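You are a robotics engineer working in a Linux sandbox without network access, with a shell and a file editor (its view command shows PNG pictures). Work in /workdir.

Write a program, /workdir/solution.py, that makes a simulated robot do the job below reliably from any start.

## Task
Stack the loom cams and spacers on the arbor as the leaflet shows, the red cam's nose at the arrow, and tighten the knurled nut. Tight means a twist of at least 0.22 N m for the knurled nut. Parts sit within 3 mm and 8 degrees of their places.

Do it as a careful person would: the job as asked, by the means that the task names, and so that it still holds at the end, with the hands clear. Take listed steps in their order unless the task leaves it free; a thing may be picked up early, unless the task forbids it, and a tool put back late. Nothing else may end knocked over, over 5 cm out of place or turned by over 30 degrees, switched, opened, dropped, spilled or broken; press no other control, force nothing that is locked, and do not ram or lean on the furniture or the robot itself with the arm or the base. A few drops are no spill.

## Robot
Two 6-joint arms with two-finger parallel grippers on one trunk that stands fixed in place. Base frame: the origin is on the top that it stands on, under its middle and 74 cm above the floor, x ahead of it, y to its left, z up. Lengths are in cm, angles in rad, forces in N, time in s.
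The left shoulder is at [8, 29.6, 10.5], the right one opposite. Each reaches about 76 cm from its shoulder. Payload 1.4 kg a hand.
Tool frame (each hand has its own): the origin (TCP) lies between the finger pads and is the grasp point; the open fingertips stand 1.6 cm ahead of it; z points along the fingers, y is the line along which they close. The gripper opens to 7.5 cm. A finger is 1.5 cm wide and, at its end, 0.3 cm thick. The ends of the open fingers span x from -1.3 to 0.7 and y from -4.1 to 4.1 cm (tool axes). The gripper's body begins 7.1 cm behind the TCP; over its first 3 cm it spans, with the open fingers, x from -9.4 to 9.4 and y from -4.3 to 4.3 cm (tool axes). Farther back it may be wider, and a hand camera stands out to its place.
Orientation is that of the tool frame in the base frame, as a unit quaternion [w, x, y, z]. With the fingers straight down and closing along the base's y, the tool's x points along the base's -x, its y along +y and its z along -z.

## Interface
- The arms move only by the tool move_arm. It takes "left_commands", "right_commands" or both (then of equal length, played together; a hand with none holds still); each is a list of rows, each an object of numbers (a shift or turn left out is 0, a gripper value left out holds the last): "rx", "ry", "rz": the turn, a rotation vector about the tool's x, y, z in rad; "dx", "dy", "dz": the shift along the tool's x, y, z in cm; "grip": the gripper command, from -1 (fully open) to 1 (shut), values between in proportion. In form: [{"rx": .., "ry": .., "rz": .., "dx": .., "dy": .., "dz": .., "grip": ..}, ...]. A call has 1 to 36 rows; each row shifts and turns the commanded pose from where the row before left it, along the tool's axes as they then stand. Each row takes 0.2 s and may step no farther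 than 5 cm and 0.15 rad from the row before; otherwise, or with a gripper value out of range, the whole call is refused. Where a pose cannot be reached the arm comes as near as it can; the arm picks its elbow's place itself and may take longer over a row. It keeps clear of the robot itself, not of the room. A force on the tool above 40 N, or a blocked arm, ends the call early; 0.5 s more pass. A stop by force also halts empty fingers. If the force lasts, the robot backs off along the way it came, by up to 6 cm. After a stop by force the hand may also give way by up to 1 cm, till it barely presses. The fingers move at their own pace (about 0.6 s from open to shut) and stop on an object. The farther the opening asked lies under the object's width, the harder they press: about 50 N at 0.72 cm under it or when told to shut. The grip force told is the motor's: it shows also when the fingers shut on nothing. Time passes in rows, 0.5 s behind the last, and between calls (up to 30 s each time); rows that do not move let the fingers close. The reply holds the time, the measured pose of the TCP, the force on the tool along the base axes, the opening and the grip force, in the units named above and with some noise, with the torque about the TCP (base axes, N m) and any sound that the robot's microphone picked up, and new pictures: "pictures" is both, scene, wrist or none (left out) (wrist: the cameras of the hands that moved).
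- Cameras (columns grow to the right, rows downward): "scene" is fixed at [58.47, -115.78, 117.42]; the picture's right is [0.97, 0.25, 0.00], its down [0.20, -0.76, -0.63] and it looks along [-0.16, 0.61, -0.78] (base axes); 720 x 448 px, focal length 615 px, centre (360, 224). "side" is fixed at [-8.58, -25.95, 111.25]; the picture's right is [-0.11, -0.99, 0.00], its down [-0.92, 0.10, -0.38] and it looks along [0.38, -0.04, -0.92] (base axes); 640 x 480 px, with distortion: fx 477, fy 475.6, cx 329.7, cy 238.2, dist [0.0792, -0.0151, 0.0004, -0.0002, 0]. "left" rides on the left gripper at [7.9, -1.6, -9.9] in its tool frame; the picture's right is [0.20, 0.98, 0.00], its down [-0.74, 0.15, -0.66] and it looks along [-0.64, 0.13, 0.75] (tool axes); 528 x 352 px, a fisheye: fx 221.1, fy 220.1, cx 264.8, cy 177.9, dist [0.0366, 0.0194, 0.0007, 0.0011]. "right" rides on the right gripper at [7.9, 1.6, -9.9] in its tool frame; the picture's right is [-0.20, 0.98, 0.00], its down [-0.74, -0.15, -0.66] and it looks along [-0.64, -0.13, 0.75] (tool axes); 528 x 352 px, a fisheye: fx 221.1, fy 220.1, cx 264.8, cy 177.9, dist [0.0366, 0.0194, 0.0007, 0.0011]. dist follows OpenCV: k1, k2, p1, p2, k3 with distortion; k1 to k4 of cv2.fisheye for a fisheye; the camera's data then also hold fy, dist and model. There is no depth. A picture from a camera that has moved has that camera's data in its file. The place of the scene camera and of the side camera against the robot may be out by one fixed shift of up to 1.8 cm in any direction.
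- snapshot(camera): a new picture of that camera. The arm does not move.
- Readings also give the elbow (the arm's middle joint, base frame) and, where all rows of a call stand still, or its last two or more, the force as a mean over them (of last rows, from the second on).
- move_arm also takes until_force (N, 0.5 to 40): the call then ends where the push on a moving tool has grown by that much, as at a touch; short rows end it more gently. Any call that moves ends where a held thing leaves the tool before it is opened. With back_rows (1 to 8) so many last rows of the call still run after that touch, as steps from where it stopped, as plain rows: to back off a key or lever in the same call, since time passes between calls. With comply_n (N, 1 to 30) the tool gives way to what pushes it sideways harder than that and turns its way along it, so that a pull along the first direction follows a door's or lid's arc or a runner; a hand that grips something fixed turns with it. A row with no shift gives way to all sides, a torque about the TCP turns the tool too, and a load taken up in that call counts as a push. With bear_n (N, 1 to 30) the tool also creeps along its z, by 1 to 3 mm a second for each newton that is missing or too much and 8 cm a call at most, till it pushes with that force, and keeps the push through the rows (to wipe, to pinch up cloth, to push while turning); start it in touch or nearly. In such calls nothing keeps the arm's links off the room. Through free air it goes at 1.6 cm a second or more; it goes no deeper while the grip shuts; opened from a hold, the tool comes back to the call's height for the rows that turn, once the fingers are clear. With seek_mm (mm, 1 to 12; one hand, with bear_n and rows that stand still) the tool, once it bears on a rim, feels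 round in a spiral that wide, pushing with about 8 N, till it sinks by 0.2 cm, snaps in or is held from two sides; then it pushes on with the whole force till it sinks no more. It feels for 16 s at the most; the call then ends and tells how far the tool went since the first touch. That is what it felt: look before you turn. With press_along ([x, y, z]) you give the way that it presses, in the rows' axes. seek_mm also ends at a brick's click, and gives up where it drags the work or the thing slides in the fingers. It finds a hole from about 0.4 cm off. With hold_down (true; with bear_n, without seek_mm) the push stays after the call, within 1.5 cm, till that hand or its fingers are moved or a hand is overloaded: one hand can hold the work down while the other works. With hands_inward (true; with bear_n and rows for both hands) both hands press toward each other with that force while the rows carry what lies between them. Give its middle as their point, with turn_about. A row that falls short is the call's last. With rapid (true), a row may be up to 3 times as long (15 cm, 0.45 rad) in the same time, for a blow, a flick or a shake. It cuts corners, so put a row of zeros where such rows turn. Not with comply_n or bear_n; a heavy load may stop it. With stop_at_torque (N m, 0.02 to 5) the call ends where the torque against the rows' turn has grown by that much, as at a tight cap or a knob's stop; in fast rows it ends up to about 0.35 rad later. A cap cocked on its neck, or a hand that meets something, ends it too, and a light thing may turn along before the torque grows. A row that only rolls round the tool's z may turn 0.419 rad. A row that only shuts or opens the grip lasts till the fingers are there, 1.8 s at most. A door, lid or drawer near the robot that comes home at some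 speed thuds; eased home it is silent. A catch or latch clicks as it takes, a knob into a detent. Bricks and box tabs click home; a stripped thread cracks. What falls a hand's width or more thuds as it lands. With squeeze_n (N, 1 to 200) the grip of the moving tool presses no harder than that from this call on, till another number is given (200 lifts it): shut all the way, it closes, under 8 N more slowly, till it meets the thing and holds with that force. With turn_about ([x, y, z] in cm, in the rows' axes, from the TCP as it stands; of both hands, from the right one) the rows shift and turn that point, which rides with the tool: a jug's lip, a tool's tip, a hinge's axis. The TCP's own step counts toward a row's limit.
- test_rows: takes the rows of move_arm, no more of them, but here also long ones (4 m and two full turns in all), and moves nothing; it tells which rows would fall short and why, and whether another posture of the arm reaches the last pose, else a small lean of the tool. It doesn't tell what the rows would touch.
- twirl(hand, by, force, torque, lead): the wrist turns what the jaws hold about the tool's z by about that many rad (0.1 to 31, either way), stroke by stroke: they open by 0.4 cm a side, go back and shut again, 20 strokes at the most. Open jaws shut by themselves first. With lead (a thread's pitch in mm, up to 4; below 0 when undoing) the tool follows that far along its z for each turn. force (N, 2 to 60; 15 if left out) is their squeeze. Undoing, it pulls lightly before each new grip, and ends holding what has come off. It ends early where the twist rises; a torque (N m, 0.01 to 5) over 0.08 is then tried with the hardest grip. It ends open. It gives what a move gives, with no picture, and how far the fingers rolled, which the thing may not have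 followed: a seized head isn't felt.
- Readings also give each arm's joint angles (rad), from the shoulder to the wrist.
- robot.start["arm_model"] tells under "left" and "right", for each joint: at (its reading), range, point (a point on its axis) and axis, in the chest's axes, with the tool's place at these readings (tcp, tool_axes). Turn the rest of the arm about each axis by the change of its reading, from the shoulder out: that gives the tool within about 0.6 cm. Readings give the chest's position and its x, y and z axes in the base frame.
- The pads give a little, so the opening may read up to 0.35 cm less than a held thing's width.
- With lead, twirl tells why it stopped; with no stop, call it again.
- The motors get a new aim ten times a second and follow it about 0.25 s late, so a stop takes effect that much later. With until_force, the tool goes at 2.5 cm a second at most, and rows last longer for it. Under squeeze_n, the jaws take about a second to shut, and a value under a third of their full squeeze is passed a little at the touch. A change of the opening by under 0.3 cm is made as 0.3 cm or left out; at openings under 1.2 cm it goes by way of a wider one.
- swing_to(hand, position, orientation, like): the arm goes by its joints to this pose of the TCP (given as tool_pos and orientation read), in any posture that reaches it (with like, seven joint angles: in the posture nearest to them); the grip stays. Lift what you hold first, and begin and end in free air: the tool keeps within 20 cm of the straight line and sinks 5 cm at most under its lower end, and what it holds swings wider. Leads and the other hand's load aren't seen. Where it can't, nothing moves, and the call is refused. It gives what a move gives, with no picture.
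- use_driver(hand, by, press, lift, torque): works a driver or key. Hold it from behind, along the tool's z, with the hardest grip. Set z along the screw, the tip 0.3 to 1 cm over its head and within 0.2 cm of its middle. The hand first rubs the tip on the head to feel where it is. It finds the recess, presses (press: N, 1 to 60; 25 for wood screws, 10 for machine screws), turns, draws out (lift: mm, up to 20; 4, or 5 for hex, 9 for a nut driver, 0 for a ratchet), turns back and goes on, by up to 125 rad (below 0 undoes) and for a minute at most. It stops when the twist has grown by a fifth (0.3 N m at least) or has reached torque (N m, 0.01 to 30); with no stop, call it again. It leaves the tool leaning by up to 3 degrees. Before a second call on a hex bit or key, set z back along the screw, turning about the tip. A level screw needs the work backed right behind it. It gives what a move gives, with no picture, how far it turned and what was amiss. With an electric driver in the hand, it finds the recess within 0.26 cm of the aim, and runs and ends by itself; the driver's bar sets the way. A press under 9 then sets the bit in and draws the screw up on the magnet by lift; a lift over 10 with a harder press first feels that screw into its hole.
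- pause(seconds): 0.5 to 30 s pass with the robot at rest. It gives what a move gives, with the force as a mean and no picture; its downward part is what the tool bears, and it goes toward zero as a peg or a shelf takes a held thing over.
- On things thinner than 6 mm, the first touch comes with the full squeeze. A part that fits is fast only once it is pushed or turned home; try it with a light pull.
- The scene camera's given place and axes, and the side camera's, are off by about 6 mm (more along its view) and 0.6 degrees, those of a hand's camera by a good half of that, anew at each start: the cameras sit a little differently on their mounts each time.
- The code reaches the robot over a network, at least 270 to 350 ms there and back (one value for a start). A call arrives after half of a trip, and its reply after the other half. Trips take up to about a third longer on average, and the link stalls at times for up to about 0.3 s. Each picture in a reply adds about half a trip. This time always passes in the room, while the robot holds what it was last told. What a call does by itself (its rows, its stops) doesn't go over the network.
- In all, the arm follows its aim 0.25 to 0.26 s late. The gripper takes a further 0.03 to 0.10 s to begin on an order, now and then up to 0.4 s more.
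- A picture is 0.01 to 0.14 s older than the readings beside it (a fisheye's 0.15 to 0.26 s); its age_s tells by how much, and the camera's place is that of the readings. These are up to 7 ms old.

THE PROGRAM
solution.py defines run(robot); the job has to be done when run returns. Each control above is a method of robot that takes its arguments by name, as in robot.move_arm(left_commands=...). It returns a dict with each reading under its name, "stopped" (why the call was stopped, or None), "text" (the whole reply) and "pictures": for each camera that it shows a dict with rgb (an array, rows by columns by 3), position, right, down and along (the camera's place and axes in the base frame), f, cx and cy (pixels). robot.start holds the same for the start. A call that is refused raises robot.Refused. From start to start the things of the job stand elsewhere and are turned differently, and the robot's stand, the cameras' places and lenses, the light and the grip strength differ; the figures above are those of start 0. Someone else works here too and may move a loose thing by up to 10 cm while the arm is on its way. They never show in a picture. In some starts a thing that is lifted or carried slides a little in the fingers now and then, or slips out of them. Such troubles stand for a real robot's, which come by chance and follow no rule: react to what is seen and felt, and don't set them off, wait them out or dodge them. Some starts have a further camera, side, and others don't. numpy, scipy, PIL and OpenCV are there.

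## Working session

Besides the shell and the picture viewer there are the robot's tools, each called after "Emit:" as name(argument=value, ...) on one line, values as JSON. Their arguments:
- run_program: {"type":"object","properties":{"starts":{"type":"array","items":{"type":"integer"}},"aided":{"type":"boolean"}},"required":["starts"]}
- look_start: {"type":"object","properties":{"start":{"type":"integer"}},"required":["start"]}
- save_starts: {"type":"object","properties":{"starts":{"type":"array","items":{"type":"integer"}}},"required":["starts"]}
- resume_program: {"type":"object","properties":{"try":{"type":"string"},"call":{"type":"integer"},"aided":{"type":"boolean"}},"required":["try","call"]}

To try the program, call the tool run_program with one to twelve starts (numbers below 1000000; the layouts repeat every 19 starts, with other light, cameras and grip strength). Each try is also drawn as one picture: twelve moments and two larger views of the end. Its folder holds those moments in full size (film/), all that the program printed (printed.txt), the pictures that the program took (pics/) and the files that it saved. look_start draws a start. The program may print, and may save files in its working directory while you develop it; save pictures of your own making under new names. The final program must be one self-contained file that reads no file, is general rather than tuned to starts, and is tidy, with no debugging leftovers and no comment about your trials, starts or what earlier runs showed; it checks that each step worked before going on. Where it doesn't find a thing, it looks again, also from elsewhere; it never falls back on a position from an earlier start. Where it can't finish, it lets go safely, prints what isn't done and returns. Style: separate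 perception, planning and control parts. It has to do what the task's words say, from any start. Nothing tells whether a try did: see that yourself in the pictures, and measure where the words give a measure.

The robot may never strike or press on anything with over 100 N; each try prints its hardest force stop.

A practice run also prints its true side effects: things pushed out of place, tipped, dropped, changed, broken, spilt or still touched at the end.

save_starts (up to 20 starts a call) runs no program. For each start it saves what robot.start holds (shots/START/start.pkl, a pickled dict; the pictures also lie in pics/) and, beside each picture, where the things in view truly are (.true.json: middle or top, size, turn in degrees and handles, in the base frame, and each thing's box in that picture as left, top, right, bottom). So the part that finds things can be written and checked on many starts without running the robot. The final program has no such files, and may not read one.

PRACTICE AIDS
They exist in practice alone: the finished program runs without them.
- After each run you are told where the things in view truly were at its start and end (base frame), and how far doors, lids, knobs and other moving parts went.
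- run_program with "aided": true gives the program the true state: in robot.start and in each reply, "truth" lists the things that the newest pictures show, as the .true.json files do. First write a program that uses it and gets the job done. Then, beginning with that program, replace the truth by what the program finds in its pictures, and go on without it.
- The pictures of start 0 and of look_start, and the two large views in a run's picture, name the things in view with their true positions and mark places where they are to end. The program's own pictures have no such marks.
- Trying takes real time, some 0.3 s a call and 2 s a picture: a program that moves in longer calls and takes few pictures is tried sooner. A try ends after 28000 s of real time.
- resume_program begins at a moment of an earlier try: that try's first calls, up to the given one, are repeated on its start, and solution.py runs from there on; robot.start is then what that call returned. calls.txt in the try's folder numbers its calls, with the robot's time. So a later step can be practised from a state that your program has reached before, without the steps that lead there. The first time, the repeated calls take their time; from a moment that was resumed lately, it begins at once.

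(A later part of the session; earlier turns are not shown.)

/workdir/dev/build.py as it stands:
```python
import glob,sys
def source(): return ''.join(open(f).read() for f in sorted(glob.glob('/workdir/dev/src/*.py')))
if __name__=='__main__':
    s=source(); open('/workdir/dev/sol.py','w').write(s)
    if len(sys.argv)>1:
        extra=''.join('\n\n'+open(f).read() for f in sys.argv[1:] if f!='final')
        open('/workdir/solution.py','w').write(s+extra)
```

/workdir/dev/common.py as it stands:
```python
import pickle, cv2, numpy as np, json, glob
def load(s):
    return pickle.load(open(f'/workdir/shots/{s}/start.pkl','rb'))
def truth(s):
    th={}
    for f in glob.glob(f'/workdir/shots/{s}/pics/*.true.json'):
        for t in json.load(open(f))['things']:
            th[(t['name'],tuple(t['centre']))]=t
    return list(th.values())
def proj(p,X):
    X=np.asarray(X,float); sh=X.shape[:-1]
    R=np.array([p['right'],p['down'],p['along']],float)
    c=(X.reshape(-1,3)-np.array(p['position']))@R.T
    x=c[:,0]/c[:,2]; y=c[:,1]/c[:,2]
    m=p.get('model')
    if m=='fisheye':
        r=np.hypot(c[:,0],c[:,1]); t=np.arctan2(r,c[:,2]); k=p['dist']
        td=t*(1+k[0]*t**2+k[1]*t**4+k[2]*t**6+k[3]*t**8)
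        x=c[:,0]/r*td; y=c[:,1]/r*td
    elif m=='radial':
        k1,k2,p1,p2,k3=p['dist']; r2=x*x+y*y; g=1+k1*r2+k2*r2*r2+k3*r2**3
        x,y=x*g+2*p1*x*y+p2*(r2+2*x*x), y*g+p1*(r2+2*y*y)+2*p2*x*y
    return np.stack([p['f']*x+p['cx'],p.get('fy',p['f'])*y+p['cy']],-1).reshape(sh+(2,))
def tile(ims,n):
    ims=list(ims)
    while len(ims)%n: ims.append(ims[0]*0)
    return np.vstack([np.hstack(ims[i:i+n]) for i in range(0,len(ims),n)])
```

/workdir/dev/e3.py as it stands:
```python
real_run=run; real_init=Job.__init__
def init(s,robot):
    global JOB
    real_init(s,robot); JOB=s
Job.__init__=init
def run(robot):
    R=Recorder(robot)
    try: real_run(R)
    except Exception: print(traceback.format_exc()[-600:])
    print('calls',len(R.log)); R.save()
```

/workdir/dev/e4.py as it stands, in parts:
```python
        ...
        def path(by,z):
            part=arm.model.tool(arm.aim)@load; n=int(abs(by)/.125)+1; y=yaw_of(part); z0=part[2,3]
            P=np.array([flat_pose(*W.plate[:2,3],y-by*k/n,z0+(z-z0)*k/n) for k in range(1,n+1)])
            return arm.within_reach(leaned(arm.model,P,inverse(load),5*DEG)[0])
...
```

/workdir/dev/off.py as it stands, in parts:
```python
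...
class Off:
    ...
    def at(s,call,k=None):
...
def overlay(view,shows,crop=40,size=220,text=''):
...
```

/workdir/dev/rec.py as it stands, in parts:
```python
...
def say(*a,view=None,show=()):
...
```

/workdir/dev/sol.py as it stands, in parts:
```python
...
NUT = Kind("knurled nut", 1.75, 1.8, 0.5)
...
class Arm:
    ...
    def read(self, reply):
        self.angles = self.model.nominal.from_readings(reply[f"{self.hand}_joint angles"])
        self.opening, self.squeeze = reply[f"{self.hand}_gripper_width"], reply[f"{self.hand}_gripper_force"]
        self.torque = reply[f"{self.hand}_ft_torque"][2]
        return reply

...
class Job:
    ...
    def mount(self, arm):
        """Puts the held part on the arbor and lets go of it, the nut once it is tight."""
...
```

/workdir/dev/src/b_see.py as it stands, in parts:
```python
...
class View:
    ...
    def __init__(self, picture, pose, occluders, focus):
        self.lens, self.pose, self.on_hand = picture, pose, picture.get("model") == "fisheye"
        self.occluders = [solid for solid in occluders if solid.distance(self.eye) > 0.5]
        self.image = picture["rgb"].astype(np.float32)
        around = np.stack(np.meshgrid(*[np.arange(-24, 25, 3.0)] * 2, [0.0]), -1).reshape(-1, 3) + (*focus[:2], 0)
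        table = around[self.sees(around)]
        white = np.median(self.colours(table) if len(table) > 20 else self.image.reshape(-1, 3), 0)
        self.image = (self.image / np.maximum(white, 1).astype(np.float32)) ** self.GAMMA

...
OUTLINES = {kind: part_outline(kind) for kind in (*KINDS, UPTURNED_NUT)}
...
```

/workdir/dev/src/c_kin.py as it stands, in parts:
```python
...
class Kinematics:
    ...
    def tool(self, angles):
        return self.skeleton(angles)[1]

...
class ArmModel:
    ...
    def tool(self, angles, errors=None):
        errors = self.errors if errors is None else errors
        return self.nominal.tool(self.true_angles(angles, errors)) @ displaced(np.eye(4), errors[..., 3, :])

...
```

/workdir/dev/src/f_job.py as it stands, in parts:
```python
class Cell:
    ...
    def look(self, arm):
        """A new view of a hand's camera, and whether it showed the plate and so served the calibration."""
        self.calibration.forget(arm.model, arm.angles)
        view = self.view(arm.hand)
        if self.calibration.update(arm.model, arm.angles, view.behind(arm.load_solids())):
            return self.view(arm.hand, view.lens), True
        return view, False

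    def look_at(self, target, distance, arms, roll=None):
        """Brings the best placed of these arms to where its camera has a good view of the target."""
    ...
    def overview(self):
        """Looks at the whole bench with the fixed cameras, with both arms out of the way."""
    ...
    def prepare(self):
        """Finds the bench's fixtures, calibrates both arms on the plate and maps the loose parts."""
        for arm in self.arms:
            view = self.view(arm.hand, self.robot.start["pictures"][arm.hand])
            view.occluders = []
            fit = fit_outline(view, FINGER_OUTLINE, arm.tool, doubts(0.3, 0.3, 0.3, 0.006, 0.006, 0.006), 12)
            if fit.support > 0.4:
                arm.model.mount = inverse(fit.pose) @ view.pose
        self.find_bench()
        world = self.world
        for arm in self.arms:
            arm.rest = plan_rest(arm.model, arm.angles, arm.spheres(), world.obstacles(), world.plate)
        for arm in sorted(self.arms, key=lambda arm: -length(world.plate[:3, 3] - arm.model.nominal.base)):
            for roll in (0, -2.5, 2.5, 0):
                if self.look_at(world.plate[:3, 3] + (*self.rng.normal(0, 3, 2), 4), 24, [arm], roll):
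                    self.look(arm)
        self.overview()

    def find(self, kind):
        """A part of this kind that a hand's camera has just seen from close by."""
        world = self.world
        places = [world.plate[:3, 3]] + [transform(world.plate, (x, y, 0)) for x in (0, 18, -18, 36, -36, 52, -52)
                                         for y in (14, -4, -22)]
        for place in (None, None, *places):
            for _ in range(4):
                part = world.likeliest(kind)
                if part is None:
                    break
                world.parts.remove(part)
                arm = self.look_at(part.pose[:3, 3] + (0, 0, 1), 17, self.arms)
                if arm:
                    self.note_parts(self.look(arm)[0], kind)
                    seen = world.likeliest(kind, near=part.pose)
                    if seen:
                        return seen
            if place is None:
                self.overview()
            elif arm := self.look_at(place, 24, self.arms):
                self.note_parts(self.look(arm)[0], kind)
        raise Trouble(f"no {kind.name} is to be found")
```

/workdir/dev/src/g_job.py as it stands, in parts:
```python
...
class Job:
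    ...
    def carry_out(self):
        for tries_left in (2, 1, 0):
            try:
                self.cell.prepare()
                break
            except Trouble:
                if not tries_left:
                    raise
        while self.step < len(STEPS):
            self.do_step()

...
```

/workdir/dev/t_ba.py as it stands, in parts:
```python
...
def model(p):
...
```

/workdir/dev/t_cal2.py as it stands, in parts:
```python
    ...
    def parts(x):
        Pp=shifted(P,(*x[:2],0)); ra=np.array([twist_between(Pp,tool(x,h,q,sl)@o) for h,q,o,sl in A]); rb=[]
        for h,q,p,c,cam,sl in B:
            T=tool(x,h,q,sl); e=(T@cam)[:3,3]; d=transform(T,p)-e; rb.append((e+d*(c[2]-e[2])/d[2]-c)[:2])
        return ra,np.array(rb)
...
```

```bash
cd /workdir/dev; export OMP_NUM_THREADS=1 OPENBLAS_NUM_THREADS=1; python - <<'E'
def sub(f,old,new,n=1):
    s=open(f).read(); assert s.count(old)>=1,(f,old); open(f,'w').write(s.replace(old,new) if n==0 else s.replace(old,new,n))
sub('src/f_job.py','''                if self.look_at(world.plate[:3, 3] + (*self.rng.normal(0, 3, 2), 4), 24, [arm], roll):
                    self.look(arm)
        self.overview()
''','''                try:
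                    if self.look_at(world.plate[:3, 3] + (*self.rng.normal(0, 3, 2), 4), 24, [arm], roll):
                        self.look(arm)
                except Trouble as trouble:
                    print(f"On looking at the plate: {trouble}.")
''')
sub('src/f_job.py','''"""Finds the bench's fixtures, calibrates both arms on the plate and maps the loose parts."""''','''"""Finds the bench's fixtures, and calibrates the hands' cameras on the fingers and both arms on the plate."""''')
sub('src/f_job.py','for place in (None, None, *places):','for place in (None, None, *places, None, None):')
sub('src/g_job.py','''        for tries_left in (2, 1, 0):
            try:
                self.cell.prepare()
                break
            except Trouble:
                if not tries_left:
                    raise
''','''        self.cell.prepare()
''')
E
python build.py; python t_odd1.py 2>&1 | sed 's/np.float64//g; s/np.float32//g' | cut -c1-150
```

```text
024_start10 180 green cam 0.5 [('gre', 25, (0.76))] others []
024_start10 185 green cam 0.2 [] others []
024_start10 190 green cam 0.5 [('gre', 24, (0.75))] others []
024_start10 212 thrust collar 0.6 [('thr', 30, (0.66))] others []
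024_start10 214 thrust collar 0.6 [('thr', 30, (0.68))] others []
024_start10 216 thrust collar 0.8 [] others []
024_start10 246 knurled nut 0.3 [('knu', 90, (0.4))] others []
024_start10 248 knurled nut 0.3 [('knu', 90, (0.29))] others []
024_start10 250 knurled nut 0.4 [] others []
024_start11 171 green cam 0.5 [('gre', 0, (0.57))] others []
024_start11 173 green cam 0.3 [('gre', 24, (0.41))] others []
024_start11 175 green cam 0.4 [('gre', 26, (0.65))] others []
024_start11 197 thrust collar 0.6 [('thr', 29, (0.69))] others []
024_start11 202 thrust collar 0.7 [] others []
024_start11 204 thrust collar 0.8 [] others []
024_start11 234 knurled nut 0.2 [('knu', 90, (0.41))] others []
024_start11 236 knurled nut 0.2 [('knu', 90, (0.39))] others []
024_start11 238 knurled nut 0.3 [('knu', 90, (0.41))] others []
024_start12 179 green cam 0.3 [('gre', 1, (0.85))] others []
024_start12 181 green cam 0.3 [('gre', 1, (0.81))] others []
024_start12 184 green cam 0.4 [('gre', 2, (0.75))] others []
024_start12 203 thrust collar 0.7 [('thr', 27, (0.65))] others []
024_start12 207 thrust collar 0.4 [('thr', 1, (0.58))] others []
024_start12 209 thrust collar 0.8 [('thr', 0, (0.48))] others []
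024_start12 241 knurled nut 0.4 [('knu', 90, (0.38))] others []
024_start12 243 knurled nut 0.3 [('knu', 90, (0.36))] others []
024_start12 245 knurled nut 0.7 [('knu', 90, (0.29))] others []
024_start12 311 spacer 0.6 [('spa', 90, (0.33))] others []
024_start12 313 spacer 0.4 [('spa', 90, (0.39))] others []
024_start12 315 spacer 0.5 [('spa', 90, (0.39))] others []
```

```bash
cd /workdir; python dev/build.py dev/rec.py dev/e3.py; python -c "import solution"; cp -r dev/src dev/src_025
```

```text
(no output)
```

Emit:
run_program(starts=[0,3,7,8,9,10,11,12,13,14,15,17], aided=true)

```text
start 0: the program ran to its end; ended at 1321 s after 631 calls; force stops 0; side effects: none; picture: runs/025_start0/film.png
truly, at the start (base frame, cm): loom cam middle [31.9, -8.1, 0.6], turned 159.0 degrees; cam spacer middle [14.4, -23.7, 0.6], turned -11.0 degrees; loom cam middle [41.2, -61.2, 0.6], turned -150.0 degrees; cam spacer middle [30.6, 6.9, 0.6], turned 32.0 degrees; loom cam middle [15.4, -8.0, 0.6], turned -93.0 degrees; cam spacer middle [27.5, -41.7, 0.6], turned -22.0 degrees; loom cam middle [52.4, -32.3, 0.6], turned 149.0 degrees; thrust collar middle [67.6, -38.6, 0.5], turned -156.0 degrees; knurled nut middle [62.8, -45.4, 0.9], turned 67.0 degrees; cam leaflet middle [61.1, -5.9, 13.3], turned -41.0 degrees
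truly, at the end (base frame, cm): loom cam middle [34.6, -25.0, 3.6], turned -45.0 degrees; loom cam middle [34.6, -23.4, 6.0], turned 45.0 degrees; cam spacer middle [33.7, -24.2, 9.6], turned -34.0 degrees; loom cam middle [33.0, -23.3, 8.4], turned 135.0 degrees; cam spacer middle [33.9, -24.2, 4.8], turned 153.0 degrees; loom cam middle [32.9, -25.0, 10.8], turned -135.0 degrees; thrust collar middle [33.8, -24.2, 11.9], turned -65.0 degrees; knurled nut middle [33.8, -24.2, 13.3], turned 112.0 degrees; fabric microscope focus knob middle [72.6, 28.5, 28.0], turned to 0.9 degrees (shut 0.0, open 280.0); cam leaflet middle [61.1, -5.9, 13.3], turned -41.0 degrees
truly, parts that move: fabric microscope focus knob turns from 0 (shut) to 280 (open) degrees: 0.9 at the start, 0.9 to 0.9 on the way, 0.9 at the end
Step 8: the fingers closed to 0.0 cm, which does not fit the thrust collar.
Step 8: the right arm cannot reach where it should.
Done: all parts are seated on the arbor and the nut is tight.
calls 632

start 3: the program ran to its end; ended at 1572 s after 705 calls; force stops 0; side effects: none; picture: runs/025_start3/film.png
truly, at the start (base frame, cm): loom cam middle [47.5, 24.0, 0.6], turned 19.0 degrees; cam spacer middle [25.4, 42.2, 0.6], turned -144.0 degrees; loom cam middle [20.7, -9.9, 0.6], turned -125.0 degrees; cam spacer middle [47.5, 40.3, 0.6], turned 166.0 degrees; loom cam middle [44.1, 55.8, 0.6], turned -123.0 degrees; cam spacer middle [29.6, 9.1, 0.6], turned 140.0 degrees; loom cam middle [23.2, 14.4, 0.6], turned 50.0 degrees; thrust collar middle [26.0, 31.2, 0.5], turned -166.0 degrees; knurled nut middle [23.2, -22.0, 0.9], turned -33.0 degrees
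truly, at the end (base frame, cm): loom cam middle [31.5, 21.9, 3.6], turned -135.0 degrees; cam spacer middle [32.5, 22.8, 7.2], turned -60.0 degrees; loom cam middle [33.3, 21.9, 6.0], turned -45.0 degrees; cam spacer middle [32.4, 22.8, 9.6], turned -3.0 degrees; loom cam middle [33.3, 23.6, 8.4], turned 45.0 degrees; cam spacer middle [32.4, 22.7, 4.8], turned 75.0 degrees; loom cam middle [31.5, 23.7, 10.8], turned 135.0 degrees; thrust collar middle [32.3, 22.8, 11.9], turned -172.0 degrees; knurled nut middle [32.4, 22.8, 13.3], turned 75.0 degrees
Step 6: the spacer does not come to rest over the arbor.
Step 6: the left arm cannot reach where it should.
Step 9: the knurled nut is not where it was seen.
Step 9: the knurled nut is not where it was seen.
Step 9: the knurled nut is not where it was seen.
Step 9: the knurled nut is not where it was seen.
Step 9: the knurled nut is not where it was seen.
Step 9: the knurled nut is not where it was seen.
Done: all parts are seated on the arbor and the nut is tight.
calls 706

start 7: the program ran to its end; ended at 8053 s after 2248 calls; force stops 0; side effects: wj cam nut on the floor; picture: runs/025_start7/film.png
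truly, at the start (base frame, cm): loom cam middle [29.3, 35.3, 0.6], turned -41.0 degrees; cam spacer middle [18.1, 36.6, 0.6], turned -113.0 degrees; loom cam middle [20.8, -8.6, 0.6], turned 113.0 degrees; cam spacer middle [40.8, 46.0, 0.6], turned -14.0 degrees; loom cam middle [14.3, 47.8, 0.6], turned 33.0 degrees; cam spacer middle [14.1, -0.5, 0.6], turned -143.0 degrees; loom cam middle [28.8, 1.1, 0.6], turned 90.0 degrees; thrust collar middle [22.6, -26.4, 0.5], turned 92.0 degrees; knurled nut middle [13.2, -19.9, 0.9], turned -159.0 degrees; cam leaflet middle [54.9, 18.0, 13.3], turned -88.0 degrees
truly, at the end (base frame, cm): loom cam middle [21.8, 12.8, 3.6], turned -89.0 degrees; loom cam middle [23.0, 14.0, 6.0], turned 1.0 degrees; loom cam middle [21.8, 15.2, 8.4], turned 90.0 degrees; cam spacer middle [21.8, 14.0, 4.8], turned -51.0 degrees; loom cam middle [20.6, 14.0, 10.8], turned 180.0 degrees; thrust collar middle [21.8, 13.9, 11.9], turned 74.0 degrees
Step 6: the left arm stopped short: stopped in row 8 (left hand): the held thing left the tool; the commanded pose is now the measured one.
Step 7: the left arm stopped short: stopped in row 9 (left hand): the held thing left the tool; the commanded pose is now the measured one.
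Step 9: the fingers closed to 0.9 cm, which does not fit the nut.
Step 9: no knurled nut is to be found.
Step 9: no knurled nut is to be found.
Step 9: no knurled nut is to be found.
Step 9: no knurled nut is to be found.
Step 9: no knurled nut is to be found.
Step 9: no knurled nut is to be found.
Step 9: no knurled nut is to be found.
Step 9: no knurled nut is to be found.
Step 9: no knurled nut is to be found.
Step 9: no knurled nut is to be found.
Step 9: no knurled nut is to be found.
Step 9: no knurled nut is to be found.
Step 9: no knurled nut is to be found.
Step 9: no knurled nut is to be found.
Step 9: no knurled nut is to be found.
Step 9: no knurled nut is to be found.
Step 9: no knurled nut is to be found.
Step 9: no knurled nut is to be found.
Step 9: no knurled nut is to be found.
Step 9: no knurled nut is to be found.
Step 9: no knurled nut is to be found.
Step 9: no knurled nut is to be found.
Step 9: no knurled nut is to be found.
Step 9: no knurled nut is to be found.
Step 9: no knurled nut is to be found.
Step 9: no knurled nut is to be found.
Stopped: the knurled nut did not go on after 27 mishaps.  Not done: knurled nut.
calls 2249

start 8: the program ran to its end; ended at 1279 s after 565 calls; force stops 0; side effects: none; picture: runs/025_start8/film.png
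truly, at the start (base frame, cm): loom cam middle [34.0, 39.2, 0.6], turned -105.0 degrees; cam spacer middle [24.4, 33.6, 0.6], turned -119.0 degrees; loom cam middle [8.5, -13.4, 0.6], turned 7.0 degrees; cam spacer middle [37.7, 53.6, 0.6], turned -133.0 degrees; loom cam middle [12.9, 50.1, 0.6], turned -63.0 degrees; cam spacer middle [22.7, 7.2, 0.6], turned -135.0 degrees; loom cam middle [42.1, 9.4, 0.6], turned 129.0 degrees; thrust collar middle [37.6, -10.2, 0.5], turned 153.0 degrees; knurled nut middle [28.9, -14.9, 0.9], turned -61.0 degrees; cam leaflet middle [59.9, 24.6, 13.3], turned -93.0 degrees
truly, at the end (base frame, cm): loom cam middle [26.8, 17.8, 3.6], turned -90.0 degrees; cam spacer middle [26.8, 19.0, 7.2], turned 132.0 degrees; loom cam middle [28.0, 19.0, 6.0], turned 0.0 degrees; cam spacer middle [26.8, 19.0, 9.6], turned -43.0 degrees; loom cam middle [26.8, 20.2, 8.4], turned 89.0 degrees; loom cam middle [25.6, 19.0, 10.8], turned 180.0 degrees; thrust collar middle [26.8, 19.0, 11.9], turned -177.0 degrees; knurled nut middle [26.8, 19.0, 13.3], turned -148.0 degrees
Done: all parts are seated on the arbor and the nut is tight.
calls 566

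start 9: the program ran to its end; ended at 1167 s after 559 calls; force stops 0; side effects: none; picture: runs/025_start9/film.png
truly, at the start (base frame, cm): loom cam middle [36.6, 13.1, 0.6], turned -39.0 degrees; cam spacer middle [29.5, 22.3, 0.6], turned -61.0 degrees; loom cam middle [34.1, -14.3, 0.6], turned 153.0 degrees; cam spacer middle [34.8, 39.5, 0.6], turned -37.0 degrees; loom cam middle [15.6, 43.0, 0.6], turned 92.0 degrees; cam spacer middle [7.9, -8.9, 0.6], turned -154.0 degrees; loom cam middle [22.6, -5.7, 0.6], turned 176.0 degrees; thrust collar middle [15.8, 5.3, 0.5], turned 153.0 degrees; knurled nut middle [33.8, -28.3, 0.9], turned 176.0 degrees; cam leaflet middle [60.1, 4.3, 13.3], turned -96.0 degrees
truly, at the end (base frame, cm): loom cam middle [26.8, 7.8, 3.6], turned -89.0 degrees; cam spacer middle [26.9, 9.0, 4.8], turned -62.0 degrees; loom cam middle [28.0, 9.0, 6.0], turned 1.0 degrees; cam spacer middle [26.8, 8.9, 7.2], turned -46.0 degrees; loom cam middle [26.8, 10.2, 8.4], turned 90.0 degrees; cam spacer middle [26.8, 9.0, 9.6], turned 90.0 degrees; loom cam middle [25.6, 9.0, 10.8], turned 180.0 degrees; thrust collar middle [26.8, 9.1, 11.9], turned -46.0 degrees; knurled nut middle [26.8, 9.0, 13.3], turned -98.0 degrees
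Step 5: the left arm stopped short: stopped in row 13 (left hand): the held thing left the tool; the commanded pose is now the measured one.
Step 9: the knurled nut catches on the arbor.
Done: all parts are seated on the arbor and the nut is tight.
calls 560

start 10: the program ran to its end; ended at 1350 s after 605 calls; force stops 0; side effects: none; picture: runs/025_start10/film.png
truly, at the start (base frame, cm): loom cam middle [32.7, 15.2, 0.6], turned 93.0 degrees; cam spacer middle [17.7, 27.0, 0.6], turned 136.0 degrees; loom cam middle [13.2, -9.7, 0.6], turned 90.0 degrees; cam spacer middle [40.5, 32.0, 0.6], turned -131.0 degrees; loom cam middle [19.5, 47.8, 0.6], turned -79.0 degrees; cam spacer middle [24.7, -2.1, 0.6], turned -129.0 degrees; loom cam middle [35.1, 1.6, 0.6], turned 67.0 degrees; thrust collar middle [28.9, -28.6, 0.5], turned -55.0 degrees; knurled nut middle [27.5, -16.9, 0.9], turned 69.0 degrees; cam leaflet middle [55.4, 18.5, 13.3], turned -89.0 degrees
truly, at the end (base frame, cm): loom cam middle [21.8, 7.8, 3.6], turned -91.0 degrees; cam spacer middle [21.7, 9.0, 9.6], turned 144.0 degrees; loom cam middle [23.0, 9.0, 6.0], turned 0.0 degrees; cam spacer middle [21.7, 9.0, 4.8], turned -12.0 degrees; loom cam middle [21.8, 10.2, 8.4], turned 90.0 degrees; loom cam middle [20.6, 9.0, 10.8], turned -180.0 degrees; thrust collar middle [21.8, 9.0, 11.9], turned -76.0 degrees; knurled nut middle [21.8, 9.0, 13.3], turned 152.0 degrees
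Step 9: the left arm stopped short: stopped in row 8 (left hand): the held thing left the tool; the commanded pose is now the measured one.
Step 9: the left arm stopped short: stopped in row 9 (left hand): the held thing left the tool; the commanded pose is now the measured one.
Done: all parts are seated on the arbor and the nut is tight.
calls 606

start 11: the program ran to its end; ended at 1153 s after 536 calls; force stops 0; side effects: none; picture: runs/025_start11/film.png
truly, at the start (base frame, cm): loom cam middle [35.6, 21.6, 0.6], turned -136.0 degrees; cam spacer middle [13.1, 14.6, 0.6], turned -35.0 degrees; loom cam middle [27.2, -19.7, 0.6], turned -117.0 degrees; cam spacer middle [45.3, 38.8, 0.6], turned 145.0 degrees; loom cam middle [25.5, 28.0, 0.6], turned -40.0 degrees; cam spacer middle [15.1, -6.3, 0.6], turned -141.0 degrees; loom cam middle [25.5, -7.7, 0.6], turned 28.0 degrees; thrust collar middle [32.9, -31.5, 0.5], turned -130.0 degrees; knurled nut middle [38.9, -20.1, 0.9], turned -5.0 degrees; cam leaflet middle [57.3, 2.4, 13.3], turned -80.0 degrees
truly, at the end (base frame, cm): loom cam middle [26.8, 7.8, 3.6], turned -90.0 degrees; loom cam middle [28.0, 9.0, 6.0], turned 0.0 degrees; cam spacer middle [26.8, 8.9, 9.6], turned 106.0 degrees; loom cam middle [26.8, 10.2, 8.4], turned 90.0 degrees; loom cam middle [25.6, 9.0, 10.8], turned 180.0 degrees; thrust collar middle [26.9, 9.0, 11.9], turned -159.0 degrees; knurled nut middle [26.8, 9.0, 13.3], turned 52.0 degrees
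Done: all parts are seated on the arbor and the nut is tight.
calls 537

start 12: the program ran to its end; ended at 1114 s after 529 calls; force stops 0; side effects: none; picture: runs/025_start12/film.png
truly, at the start (base frame, cm): loom cam middle [22.3, 31.0, 0.6], turned 84.0 degrees; cam spacer middle [35.6, 39.9, 0.6], turned -139.0 degrees; loom cam middle [25.2, -8.0, 0.6], turned 63.0 degrees; cam spacer middle [40.9, 47.0, 0.6], turned -176.0 degrees; loom cam middle [22.2, 50.9, 0.6], turned 19.0 degrees; cam spacer middle [19.4, 3.2, 0.6], turned -115.0 degrees; loom cam middle [42.2, -0.2, 0.6], turned 149.0 degrees; thrust collar middle [36.9, 25.8, 0.5], turned -1.0 degrees; knurled nut middle [37.9, -13.4, 0.9], turned 151.0 degrees; cam leaflet middle [59.7, 18.6, 13.3], turned -95.0 degrees
truly, at the end (base frame, cm): loom cam middle [26.8, 17.8, 3.6], turned -91.0 degrees; cam spacer middle [26.8, 19.0, 7.2], turned -59.0 degrees; loom cam middle [28.0, 19.0, 6.0], turned 0.0 degrees; cam spacer middle [26.9, 19.0, 9.6], turned 86.0 degrees; loom cam middle [26.8, 20.2, 8.4], turned 90.0 degrees; loom cam middle [25.6, 19.0, 10.8], turned 180.0 degrees; thrust collar middle [26.7, 19.0, 11.9], turned 59.0 degrees; knurled nut middle [26.8, 19.0, 13.3], turned -1.0 degrees
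Done: all parts are seated on the arbor and the nut is tight.
calls 530

start 13: the program ran to its end; ended at 1136 s after 537 calls; force stops 0; side effects: none; picture: runs/025_start13/film.png
truly, at the start (base frame, cm): loom cam middle [47.8, 27.1, 0.6], turned -5.0 degrees; cam spacer middle [29.9, 32.4, 0.6], turned 68.0 degrees; loom cam middle [18.1, 1.5, 0.6], turned 168.0 degrees; cam spacer middle [56.1, 36.5, 0.6], turned 153.0 degrees; loom cam middle [33.2, 50.7, 0.6], turned 125.0 degrees; cam spacer middle [17.0, 32.4, 0.6], turned 152.0 degrees; loom cam middle [40.2, 15.0, 0.6], turned 24.0 degrees; thrust collar middle [-0.5, 13.8, 0.5], turned -28.0 degrees; knurled nut middle [18.8, -12.8, 0.9], turned -132.0 degrees; cam leaflet middle [54.5, 3.4, 13.3], turned -131.0 degrees
truly, at the end (base frame, cm): loom cam middle [31.5, 22.0, 3.6], turned -135.0 degrees; cam spacer middle [32.4, 22.8, 4.8], turned 51.0 degrees; loom cam middle [33.2, 21.9, 6.0], turned -45.0 degrees; cam spacer middle [32.4, 22.8, 9.6], turned 137.0 degrees; loom cam middle [33.2, 23.6, 8.4], turned 44.0 degrees; cam spacer middle [32.4, 22.8, 7.2], turned -162.0 degrees; loom cam middle [31.5, 23.6, 10.8], turned 135.0 degrees; thrust collar middle [32.3, 22.8, 11.9], turned 75.0 degrees; knurled nut middle [32.4, 22.8, 13.3], turned 139.0 degrees; cam leaflet middle [54.5, 3.4, 13.3], turned -131.0 degrees
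Step 8: the left arm stopped short: stopped in row 22 (left hand): the held thing left the tool; the commanded pose is now the measured one.
Step 8: the fingers closed to 0.91 cm, which does not fit the thrust collar.
Done: all parts are seated on the arbor and the nut is tight.
calls 538

start 14: the program ran to its end; ended at 1150 s after 569 calls; force stops 0; side effects: none; picture: runs/025_start14/film.png
truly, at the start (base frame, cm): loom cam middle [29.8, 20.1, 0.6], turned -142.0 degrees; cam spacer middle [25.5, 34.8, 0.6], turned 145.0 degrees; loom cam middle [24.1, -19.4, 0.6], turned -110.0 degrees; cam spacer middle [44.5, 36.1, 0.6], turned -45.0 degrees; loom cam middle [34.4, 46.3, 0.6], turned 25.0 degrees; cam spacer middle [13.0, 5.5, 0.6], turned 62.0 degrees; loom cam middle [34.0, -13.2, 0.6], turned -29.0 degrees; thrust collar middle [44.8, 4.8, 0.5], turned 11.0 degrees; knurled nut middle [39.5, -23.2, 0.9], turned 64.0 degrees; cam leaflet middle [58.9, 10.2, 13.3], turned -90.0 degrees
truly, at the end (base frame, cm): loom cam middle [26.8, 7.8, 3.6], turned -89.0 degrees; cam spacer middle [26.9, 9.0, 7.2], turned 85.0 degrees; loom cam middle [28.0, 9.0, 6.0], turned 0.0 degrees; cam spacer middle [26.8, 9.0, 9.6], turned -33.0 degrees; loom cam middle [26.8, 10.2, 8.4], turned 90.0 degrees; cam spacer middle [26.7, 9.0, 4.8], turned -173.0 degrees; loom cam middle [25.6, 9.0, 10.8], turned -180.0 degrees; thrust collar middle [26.7, 9.0, 11.9], turned -9.0 degrees; knurled nut middle [26.8, 9.0, 13.3], turned -7.0 degrees
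Done: all parts are seated on the arbor and the nut is tight.
calls 570

start 15: the program ran to its end; ended at 1126 s after 540 calls; force stops 0; side effects: none; picture: runs/025_start15/film.png
truly, at the start (base frame, cm): loom cam middle [37.2, 20.5, 0.6], turned -113.0 degrees; cam spacer middle [18.7, 11.8, 0.6], turned -71.0 degrees; loom cam middle [20.7, -14.0, 0.6], turned -15.0 degrees; cam spacer middle [42.0, 29.6, 0.6], turned -169.0 degrees; loom cam middle [25.2, 31.1, 0.6], turned -73.0 degrees; cam spacer middle [11.7, 2.6, 0.6], turned -112.0 degrees; loom cam middle [42.0, -3.5, 0.6], turned -130.0 degrees; thrust collar middle [30.8, -28.1, 0.5], turned -40.0 degrees; knurled nut middle [36.0, -16.3, 0.9], turned -144.0 degrees; cam leaflet middle [59.1, 12.5, 13.3], turned -87.0 degrees
truly, at the end (base frame, cm): loom cam middle [26.8, 7.8, 3.6], turned -90.0 degrees; cam spacer middle [26.7, 9.0, 4.8], turned -73.0 degrees; loom cam middle [28.0, 9.0, 6.0], turned 0.0 degrees; cam spacer middle [26.8, 9.0, 9.6], turned 170.0 degrees; loom cam middle [26.8, 10.2, 8.4], turned 90.0 degrees; cam spacer middle [26.8, 8.9, 7.2], turned 29.0 degrees; loom cam middle [25.6, 9.0, 10.8], turned -180.0 degrees; thrust collar middle [26.8, 9.0, 11.9], turned -155.0 degrees; knurled nut middle [26.8, 9.0, 13.3], turned -150.0 degrees
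Step 7: the right arm stopped short: out of reach.
Step 8: the right arm cannot reach where it should.
Done: all parts are seated on the arbor and the nut is tight.
calls 541

start 17: the program ran to its end; ended at 1338 s after 587 calls; force stops 0; side effects: none; picture: runs/025_start17/film.png
truly, at the start (base frame, cm): loom cam middle [29.7, 20.6, 0.6], turned -135.0 degrees; cam spacer middle [11.4, 14.0, 0.6], turned -11.0 degrees; loom cam middle [14.8, -17.4, 0.6], turned -8.0 degrees; cam spacer middle [30.3, 38.2, 0.6], turned -44.0 degrees; loom cam middle [25.5, 49.6, 0.6], turned 154.0 degrees; cam spacer middle [23.0, -15.7, 0.6], turned 156.0 degrees; loom cam middle [30.8, -0.1, 0.6], turned -120.0 degrees; thrust collar middle [33.1, 8.4, 0.5], turned -170.0 degrees; knurled nut middle [44.4, -24.1, 0.9], turned -122.0 degrees; cam leaflet middle [53.8, 8.6, 13.3], turned -97.0 degrees
truly, at the end (base frame, cm): loom cam middle [21.8, 7.8, 3.6], turned -90.0 degrees; loom cam middle [23.0, 9.0, 6.0], turned 0.0 degrees; cam spacer middle [21.8, 9.0, 9.6], turned 6.0 degrees; loom cam middle [21.8, 10.2, 8.4], turned 90.0 degrees; cam spacer middle [21.9, 9.0, 7.2], turned 167.0 degrees; loom cam middle [20.6, 9.0, 10.8], turned 180.0 degrees; thrust collar middle [21.8, 9.1, 11.9], turned 160.0 degrees; knurled nut middle [21.8, 9.0, 13.3], turned 85.0 degrees
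Done: all parts are seated on the arbor and the nut is tight.
calls 588
```

```bash
cd /workdir/runs; grep -n "TROUBLE" 025_start7/say.txt | head -4; n=$(grep -n "plan knurled" 025_start7/say.txt | head -1 | cut -d: -f1); sed -n "$n,$((n+42))p" 025_start7/say.txt | cut -c1-190
```

```text
113:219 t543 TROUBLE the left arm stopped short: stopped in row 8 (left hand): the held thing left the tool; the commanded pose is now the measured one
142:267 t635 TROUBLE the left arm stopped short: stopped in row 9 (left hand): the held thing left the tool; the commanded pose is now the measured one
224:413 t925 TROUBLE the fingers closed to 0.9 cm, which does not fit the nut
227:491 t0 TROUBLE no knurled nut is to be found
345 t781 plan knurled nut [ 13.66 -20.02  -0.02] 0.05 False right 0.00 4.72 [ 15.   -10.72]
348 t791 sight knurled nut 0.87 1.00 [-0.22  0.   -0.27  0.07 -0.19 -0.  ] -0.29
351 t796 sight knurled nut 0.83 1.00 [-0.11  0.06  0.08 -0.27 -0.55 -0.  ] -0.21
351 t796 miss 2.40 [-0.23 -0.07 -0.1 ]
353 t798 sight knurled nut 0.75 1.00 [-0.26 -0.01  0.2  -0.49  0.14 -0.  ] -0.01
353 t798 miss 0 [-0.15  0.1   0.3 ]
355 t800 sight knurled nut 0.75 1.00 [ 0.37  0.02 -0.4  -0.33  0.74 -0.  ] -0.41
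355 t800 miss 0 [ 0.21 -0.05 -0.49]
357 t802 sight knurled nut 0.85 1.00 [-0.33  0.    0.43 -0.38  0.37  0.  ] 0.02
357 t802 miss 0 [-0.23  0.09  0.59]
358 t804 grip 3.42 56.60
360 t807 load 0.88 False [ 0.02  0.04  0.01 -0.2   0.55  0.  ] [34.48 -9.47  4.32 -0.51  0.26 89.27] 
363 t820 load 0.85 True [ 0.31 -0.   -0.29 -0.22  1.89 -0.  ] [ 24.66  -7.49   4.63   0.45   1.47 -93.4 ] 
371 t837 plan knurled nut [ 14.98 -10.77  -0.  ] 0.21 False left 0.00 0.53 None
377 t865 sight knurled nut 0.92 1.00 [-0.23 -0.13  0.    0.36 -0.47  0.  ] -0.00
379 t867 sight knurled nut 0.87 1.00 [-0.19  0.01  0.26  0.09 -0.29 -0.  ] 0.26
379 t867 miss 2.40 [-0.39 -0.08  0.33]
383 t872 sight knurled nut 0.85 1.00 [ 0.14 -0.04  0.02 -0.01 -0.67 -0.  ] 0.28
383 t872 miss 2.40 [ 0.14 -0.03  0.22]
385 t875 sight knurled nut 0.75 1.00 [ 0.45  0.19 -0.49 -0.16  0.19  0.  ] -0.21
385 t875 miss 0 [ 0.38  0.41 -1.06]
387 t877 sight knurled nut 0.63 1.00 [-0.1  -0.08  0.11 -0.24  0.28 -0.  ] -0.09
387 t877 miss 0 [ 0.22 -0.01 -0.17]
389 t880 sight knurled nut 0.63 1.00 [ 0.13  0.15 -0.13  0.01  0.13 -0.  ] -0.22
389 t880 miss 0 [-0.03  0.33 -0.16]
390 t883 grip 3.42 55.40
392 t886 load 0.74 False [-0.02  0.03  0.01  0.01 -0.   -0.  ] [24.9  -7.2   3.49  0.55  1.07 89.27] 
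395 t896 load 0.69 True [ 0.   -0.01  0.02 -0.36 -0.05  0.  ] [-0.04 -0.21 16.09  0.01 -7.2  79.82] 
398 t900 load 0.81 True [-0.03  0.02  0.03 -0.01  0.1  -0.  ] [-0.05  0.11 14.81  0.38 -0.68 80.46] 
398 t900 centre 14.45 [-0.11 -0.05 -0.36  0.24  0.68  0.  ] lean 0.72
401 t903 load 0.79 True [-0.02  0.01  0.03 -0.14  0.03 -0.  ] [-0.05 -0.05 14.56  0.08 -0.44 80.33] 
401 t903 centre 14.45 [ 0.05 -0.04 -0.11  0.26  0.32  0.  ] lean 0.41
402 t906 down 13.20 0 0.60
403 t908 down 13.20 0.20 0.55
404 t910 down 13.20 0.30 0.56
405 t912 down 13.20 0.40 0.55
406 t914 down 13.20 0.40 0.56
409 t919 CALL move_arm None ['heard: thud, thud']
413 t925 TROUBLE the fingers closed to 0.9 cm, which does not fit the nut
416 t928 placed 0.54 0.54 0.79 [ 0.03 -0.03 -0.28  0.1   0.31 -0.  ]
418 t935 placed 0.31 0.31 0.81 [ 0.01  0.07  0.38 -0.5  -0.34 -0.  ]
491 t0 TROUBLE no knurled nut is to be found
560 t0 TROUBLE no knurled nut is to be found
```

```bash
cd /workdir/dev; export OMP_NUM_THREADS=1 OPENBLAS_NUM_THREADS=1; cat > t_nutdown.py <<'E'
from off import *
import os
for d in sorted(sum([glob.glob(f'/workdir/runs/{a}_*') for a in sys.argv[1:]],[])):
    run=os.path.basename(d); 
    try: L=open(d+'/say.txt').read().split('\n')
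    except: continue
    i=[k for k,l in enumerate(L) if 'plan knurled' in l]
    if not i: continue
    O=Off(run); out=[]; prev=None
    for l in L[i[0]:]:
        w=l.split()
        if len(w)<3: continue
        if w[2]=='centre': prev=l
        if w[2]=='down':
            if prev:
                c=int(prev.split()[0]); O.at(c); T=[t for t in (O.truth or []) if t['name']=='knurled nut']; A=[t for t in (O.truth or []) if t['name']=='thrust collar']
                ax=None
                for r in O.log[::-1]:
                    cams=[t for t in r[2].get('truth') or [] if t['name']=='loom cam']
                    if len(cams)==4 and all(t['centre'][2]>3 for t in cams): ax=np.mean([t['centre'][:2] for t in cams],0); break
                arm=O.arm; est=arm.tool@arm.load.pose
                out.append(f"| c{c} true off {np.array(T[0]['centre'][:2])-ax if T and ax is not None else None} z {T[0]['centre'][2]-.9 if T else 0:.2f} tilt {T[0]['tilt'] if T else 0} est {est[:2,3]-O.J.world.plate[:2,3]} z {est[2,3]:.2f}:"); prev=None
            out.append(w[-1])
        if w[2] in('tight','TROUBLE'): out.append(w[2]+' '+w[3])
        if len(out)>22: break
    print(run,' '.join(out))
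E
python t_nutdown.py 020 021 022 023 025
```

```text
020_start16 | c377 true off [0.  0.2] z 14.40 tilt 3 est [0.04 0.01] z 14.63: 1.05 1.00 1.02 0.30 TROUBLE the TROUBLE no TROUBLE no TROUBLE no
020_start2 | c383 true off [-0.1  0. ] z 14.80 tilt 3 est [ 0.12 -0.02] z 14.56: -0.02 tight 38.38
022_start1 | c427 true off [-0.1  0. ] z 14.60 tilt 4 est [-0.13 -0.01] z 14.18: 0.17 tight 38.25
022_start16 | c413 true off [-0.2 -0.1] z 14.70 tilt 4 est [-0.1  -0.01] z 14.58: 0.62 0.67 0.70 0.68 0.68 TROUBLE the | c428 true off [0.1 0.3] z 14.00 tilt 2 est [0.01 0.06] z 14.22: 0.96 0.26 tight 38.00
022_start4 | c404 true off [0. 0.] z 14.40 tilt 3 est [0.   0.05] z 14.37: 0.09 tight 38.12
022_start5 | c429 true off [ 0.  -0.2] z 14.00 tilt 3 est [-0.03  0.1 ] z 14.31: 0.22 tight 38.62
022_start6 | c390 true off [ 0.02 -0.1 ] z 14.60 tilt 0 est [-0.01  0.02] z 14.44: 0.15 tight 38.25
022_start9 TROUBLE the TROUBLE the | c406 true off [-0.1 -0.2] z 14.60 tilt 180 est [0.06 0.  ] z 14.43: -0.03 TROUBLE the TROUBLE no
025_start0 | c453 true off [-0.07 -0.02] z 14.50 tilt 1 est [-0.07 -0.04] z 14.55: 0.17 tight 38.25
025_start10 TROUBLE the TROUBLE the | c435 true off [0.2 0.1] z 14.30 tilt 1 est [-0.01 -0.01] z 14.56: 1.03 0.28 tight 37.75
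025_start11 | c376 true off [ 0.  -0.3] z 14.70 tilt 0 est [ 0.12 -0.01] z 14.36: -0.02 tight 38.25
025_start12 | c364 true off [0. 0.] z 14.40 tilt 2 est [0.02 0.02] z 14.38: 0.09 tight 38.25
025_start13 | c370 true off [0.05 0.33] z 14.20 tilt 5 est [0.05 0.06] z 14.48: 1.04 1.05 0.38 tight 38.25
025_start14 | c402 true off [0.1 0.1] z 14.20 tilt 0 est [0.09 0.08] z 14.23: 0.74 0.05 tight 38.25
025_start15 | c368 true off [-0.1 -0.1] z 14.30 tilt 4 est [-0.06 -0.08] z 14.22: -0.06 tight 38.38
025_start17 | c421 true off [0.  0.2] z 14.20 tilt 1 est [-0.09 -0.01] z 14.37: 0.96 0.21 tight 38.12
025_start3 TROUBLE the TROUBLE the TROUBLE the TROUBLE the TROUBLE the TROUBLE the | c533 true off [ 0.   -0.08] z 14.70 tilt 1 est [0.06 0.04] z 14.56: 0.61 -0.08 tight 38.12
025_start7 | c401 true off [-0.3  0. ] z 14.80 tilt 0 est [-0.05  0.04] z 14.56: 0.60 0.55 0.56 0.55 0.56 TROUBLE the TROUBLE no TROUBLE no TROUBLE no TROUBLE no TROUBLE no TROUBLE no TROUBLE no TROUBLE no TROUBLE no TROUBLE no TROUBLE no TROUBLE no TROUBLE no TROUBLE no TROUBLE no TROUBLE no
025_start8 | c400 true off [-0.2 -0.1] z 14.60 tilt 2 est [-0.05  0.03] z 14.37: 0.47 tight 38.25
025_start9 | c362 true off [0.3 0.2] z 14.10 tilt 0 est [-0.03  0.05] z 14.46: 1.16 1.11 1.16 1.11 1.11 TROUBLE the | c385 true off [ 0.  -0.1] z 14.50 tilt 1 est [-0.05 -0.14] z 14.54: 0.23 tight 38.50
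```

```bash
cd /workdir/dev; export OMP_NUM_THREADS=1 OPENBLAS_NUM_THREADS=1; cat > /tmp/t2.py <<'E'
import sys; sys.path.insert(0,'/workdir/dev')
from off import *
ims=[]
for run,c,e in (('025_start9',362,-.36),('022_start5',429,-.31),('025_start13',370,-.28),('025_start12',364,0),('025_start7',401,.24),('025_start8',400,.23),('025_start11',376,.34),('022_start1',427,.42)):
    O=Off(run); v=O.at(c); a=O.arm; ims.append(overlay(v,[(OUTLINES[NUT],a.tool@a.load.pose)],48,330,f'{run} {e} z{a.load.pose[2,3]:.2f}')); print(run,e,a.load.pose[:3,3],a.model.mount[:3,3])
cv2.imwrite('/tmp/a.png',tile(ims,4))
E
python /tmp/t2.py
```

```text
025_start9 -0.36 [ 0.01 -0.06  1.7 ] [  8.4   -1.43 -10.8 ]
022_start5 -0.31 [0.14 0.05 1.45] [  7.97   1.67 -10.37]
025_start13 -0.28 [ 0.18 -0.04  1.9 ] [  7.72  -1.57 -10.41]
025_start12 0 [-0.13  0.01  1.34] [  7.99  -1.51 -10.39]
025_start7 0.24 [0.01 0.01 1.88] [  7.88  -1.28 -10.17]
025_start8 0.23 [-0.08  0.01  1.8 ] [  7.61  -1.49 -10.57]
025_start11 0.34 [-0.12  0.04  1.57] [  7.89  -1.35 -10.09]
022_start1 0.42 [ 0.19 -0.05  1.59] [ 7.56 -1.36 -9.64]
```

View /tmp/a.png

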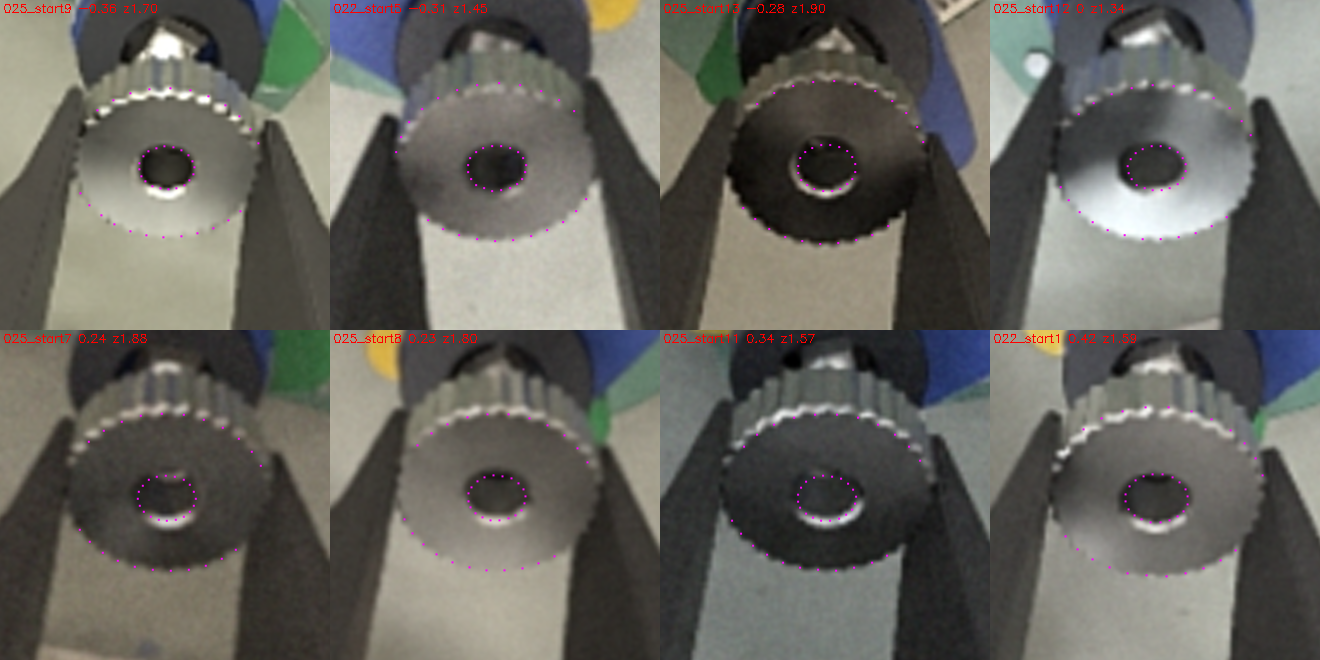

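```bash
cd /workdir/runs; show(){ n=$(grep -n "TROUBLE" $1/say.txt | sed -n "$2p" | cut -d: -f1); sed -n "$((n-$3)),$((n+$4))p" $1/say.txt | cut -c1-150; echo ----; }; show 025_start0 1 12 8; show 025_start13 2 14 3; show 025_start15 1 3 2;  show 025_start15 2 5 2
```

```text
281 t637 placed 0.98 0.98 0.90 [ 0.02  0.02 -0.02  0.39 -0.57  0.26]
284 t647 plan thrust collar [ 68.42 -39.31  -0.17] 0.46 False right -42.00 13.84 [ 46.36 -44.45]
287 t658 sight thrust collar 0.92 1.00 [ 0.05  0.18 -0.04 -0.08 -0.62  0.  ] -0.21
291 t663 sight thrust collar 0.87 1.00 [-0.03 -0.14  0.08 -0.17 -0.46 -0.  ] -0.13
291 t663 miss 1.60 [-0.01 -0.07  0.22]
293 t666 sight thrust collar 0.85 1.00 [ 0.02 -0.09 -0.01 -0.2  -0.58 -0.  ] -0.14
293 t666 miss 0 [-0.13 -0.06 -0.81]
295 t668 sight thrust collar 0.88 1.00 [-0.03 -0.04 -0.09 -0.13 -0.49 -0.  ] -0.22
295 t668 miss 0 [-0.13 -0.03 -0.83]
297 t670 sight thrust collar 0.88 1.00 [-0.04  0.01 -0.04 -0.17 -0.45 -0.  ] -0.26
297 t670 miss 0 [-0.09 -0.02 -0.53]
298 t672 grip 0.00 36.30
298 t672 TROUBLE the fingers closed to 0.0 cm, which does not fit the thrust collar
303 t679 plan thrust collar [ 69.11 -38.72  -0.07] 0.05 False right -42.00 15.09 [ 45.85 -42.96]
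306 t690 sight thrust collar 0.83 1.00 [ 0.07  0.29 -0.14 -0.02  0.02 -0.  ] -0.21
309 t695 sight thrust collar 0.88 1.00 [-0.    0.09  0.1  -0.14 -0.51 -0.  ] -0.11
309 t695 miss 1.60 [0.01 0.01 0.32]
311 t698 sight thrust collar 0.87 1.00 [-0.1   0.   -0.11 -0.22 -0.42 -0.  ] -0.22
311 t698 miss 0 [-0.16  0.02 -0.42]
313 t699 sight thrust collar 0.77 1.00 [ 0.07 -0.03  0.13  0.02 -0.64  0.  ] -0.09
313 t699 miss 0 [ 0.14 -0.03  0.4 ]
----
312 t674 load 0.91 False [-0.02 -0.01 -0.06 -0.17  0.18  0.  ] [ 20.84  -4.66   4.57  -0.41   0.01 135.02] 
314 t682 load 0.84 True [-0.    0.   -0.09 -0.08  0.09  0.  ] [   0.19   -0.04   16.01   -3.83    6.62 -179.52] 
317 t685 load 0.73 True [-0.02 -0.03 -0.06  0.01  0.28  0.  ] [   0.07   -0.14   14.34   -0.53    1.36 -179.55] 
317 t685 centre 14.45 [ 0.15 -0.05  0.11  0.04 -0.4   0.  ] lean 0.93
320 t688 load 0.77 True [-0.02 -0.02 -0.06 -0.24  0.22 -0.  ] [  -0.08    0.02   14.48   -1.25    2.23 -179.14] 
320 t688 centre 14.45 [-0.07 -0.04 -0.03  0.1   0.32  0.01] lean 1.63
321 t691 down 13.20 0 0.01
324 t694 load 0.89 True [-0.02 -0.03 -0.07  0.06 -0.02  0.  ] [  -0.02   -0.03   12.65   -0.33   -0.39 -178.28] 
324 t694 centre 12.60 [ 0.01 -0.04 -0.05 -0.32 -0.03 -0.  ] lean 0.33
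325 t697 down 11.20 0 0.23
326 t697 load 0.58 True [-0.23 -0.3   0.29  0.5  -0.33  0.  ] [   0.19    0.22   11.73   -0.48   -1.08 -177.9 ] 
330 t702 placed 0.60 0.84 0.96 [  0.01  -0.36   0.62  -0.5   -0.22 -40.  ]
332 t705 placed 0.73 0.94 1.00 [  0.11  -0.26   0.75  -1.88  -3.59 -39.98]
337 t716 grip 0.91 60.30
337 t716 TROUBLE the fingers closed to 0.91 cm, which does not fit the thrust collar
341 t720 placed 0.78 0.78 0.71 [-0.07 -0.11  0.28 -0.09 -0.22 -0.  ]
345 t738 plan knurled nut [ 18.61 -12.6   -0.16] 0.18 False left 0.00 1.81 None
351 t767 sight knurled nut 0.92 1.00 [ 1.69 -0.37  0.73 -0.04  0.27  0.  ] 0.57
----
265 t599 down 11.10 0 0.02
266 t601 down 10.20 0 0.11
267 t601 load 0.85 True [ 0.03  0.04 -0.09 -0.35  0.68  0.04] [  0.06   0.03  10.22   0.88  -0.3  -89.79] 
270 t606 TROUBLE the right arm stopped short: out of reach
272 t608 placed 1.00 1.00 0.89 [ 0.04 -0.05 -0.06  0.21 -0.42  0.46]
275 t619 plan thrust collar [ 32.13 -28.22   0.2 ] 0.31 False right 12.00 1.65 None
----
291 t654 centre 14.45 [ 0.23  0.12  0.22  0.49 -0.48 -0.03] lean 3.23
294 t658 load 0.76 True [ 0.02  0.02 -0.04 -0.19  0.75 -0.  ] [ -0.06  -0.02  14.53   0.94   4.39 -40.04] 
294 t658 centre 14.45 [ 0.02 -0.06 -0.08 -0.34  0.43 -0.02] lean 4.40
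295 t660 down 13.20 0 0.53
296 t662 down 13.20 0.20 0.33
296 t662 TROUBLE the right arm cannot reach where it should
299 t668 load 0.79 True [ 0.    0.02 -0.04 -0.89  0.57  0.  ] [ -0.18   0.13  16.39   1.18   9.43 -39.45] 
302 t671 load 0.79 True [ 0.01  0.02 -0.03 -0.7   0.67  0.  ] [  0.19   0.17  14.59   1.23   3.88 -39.98] 
----
```

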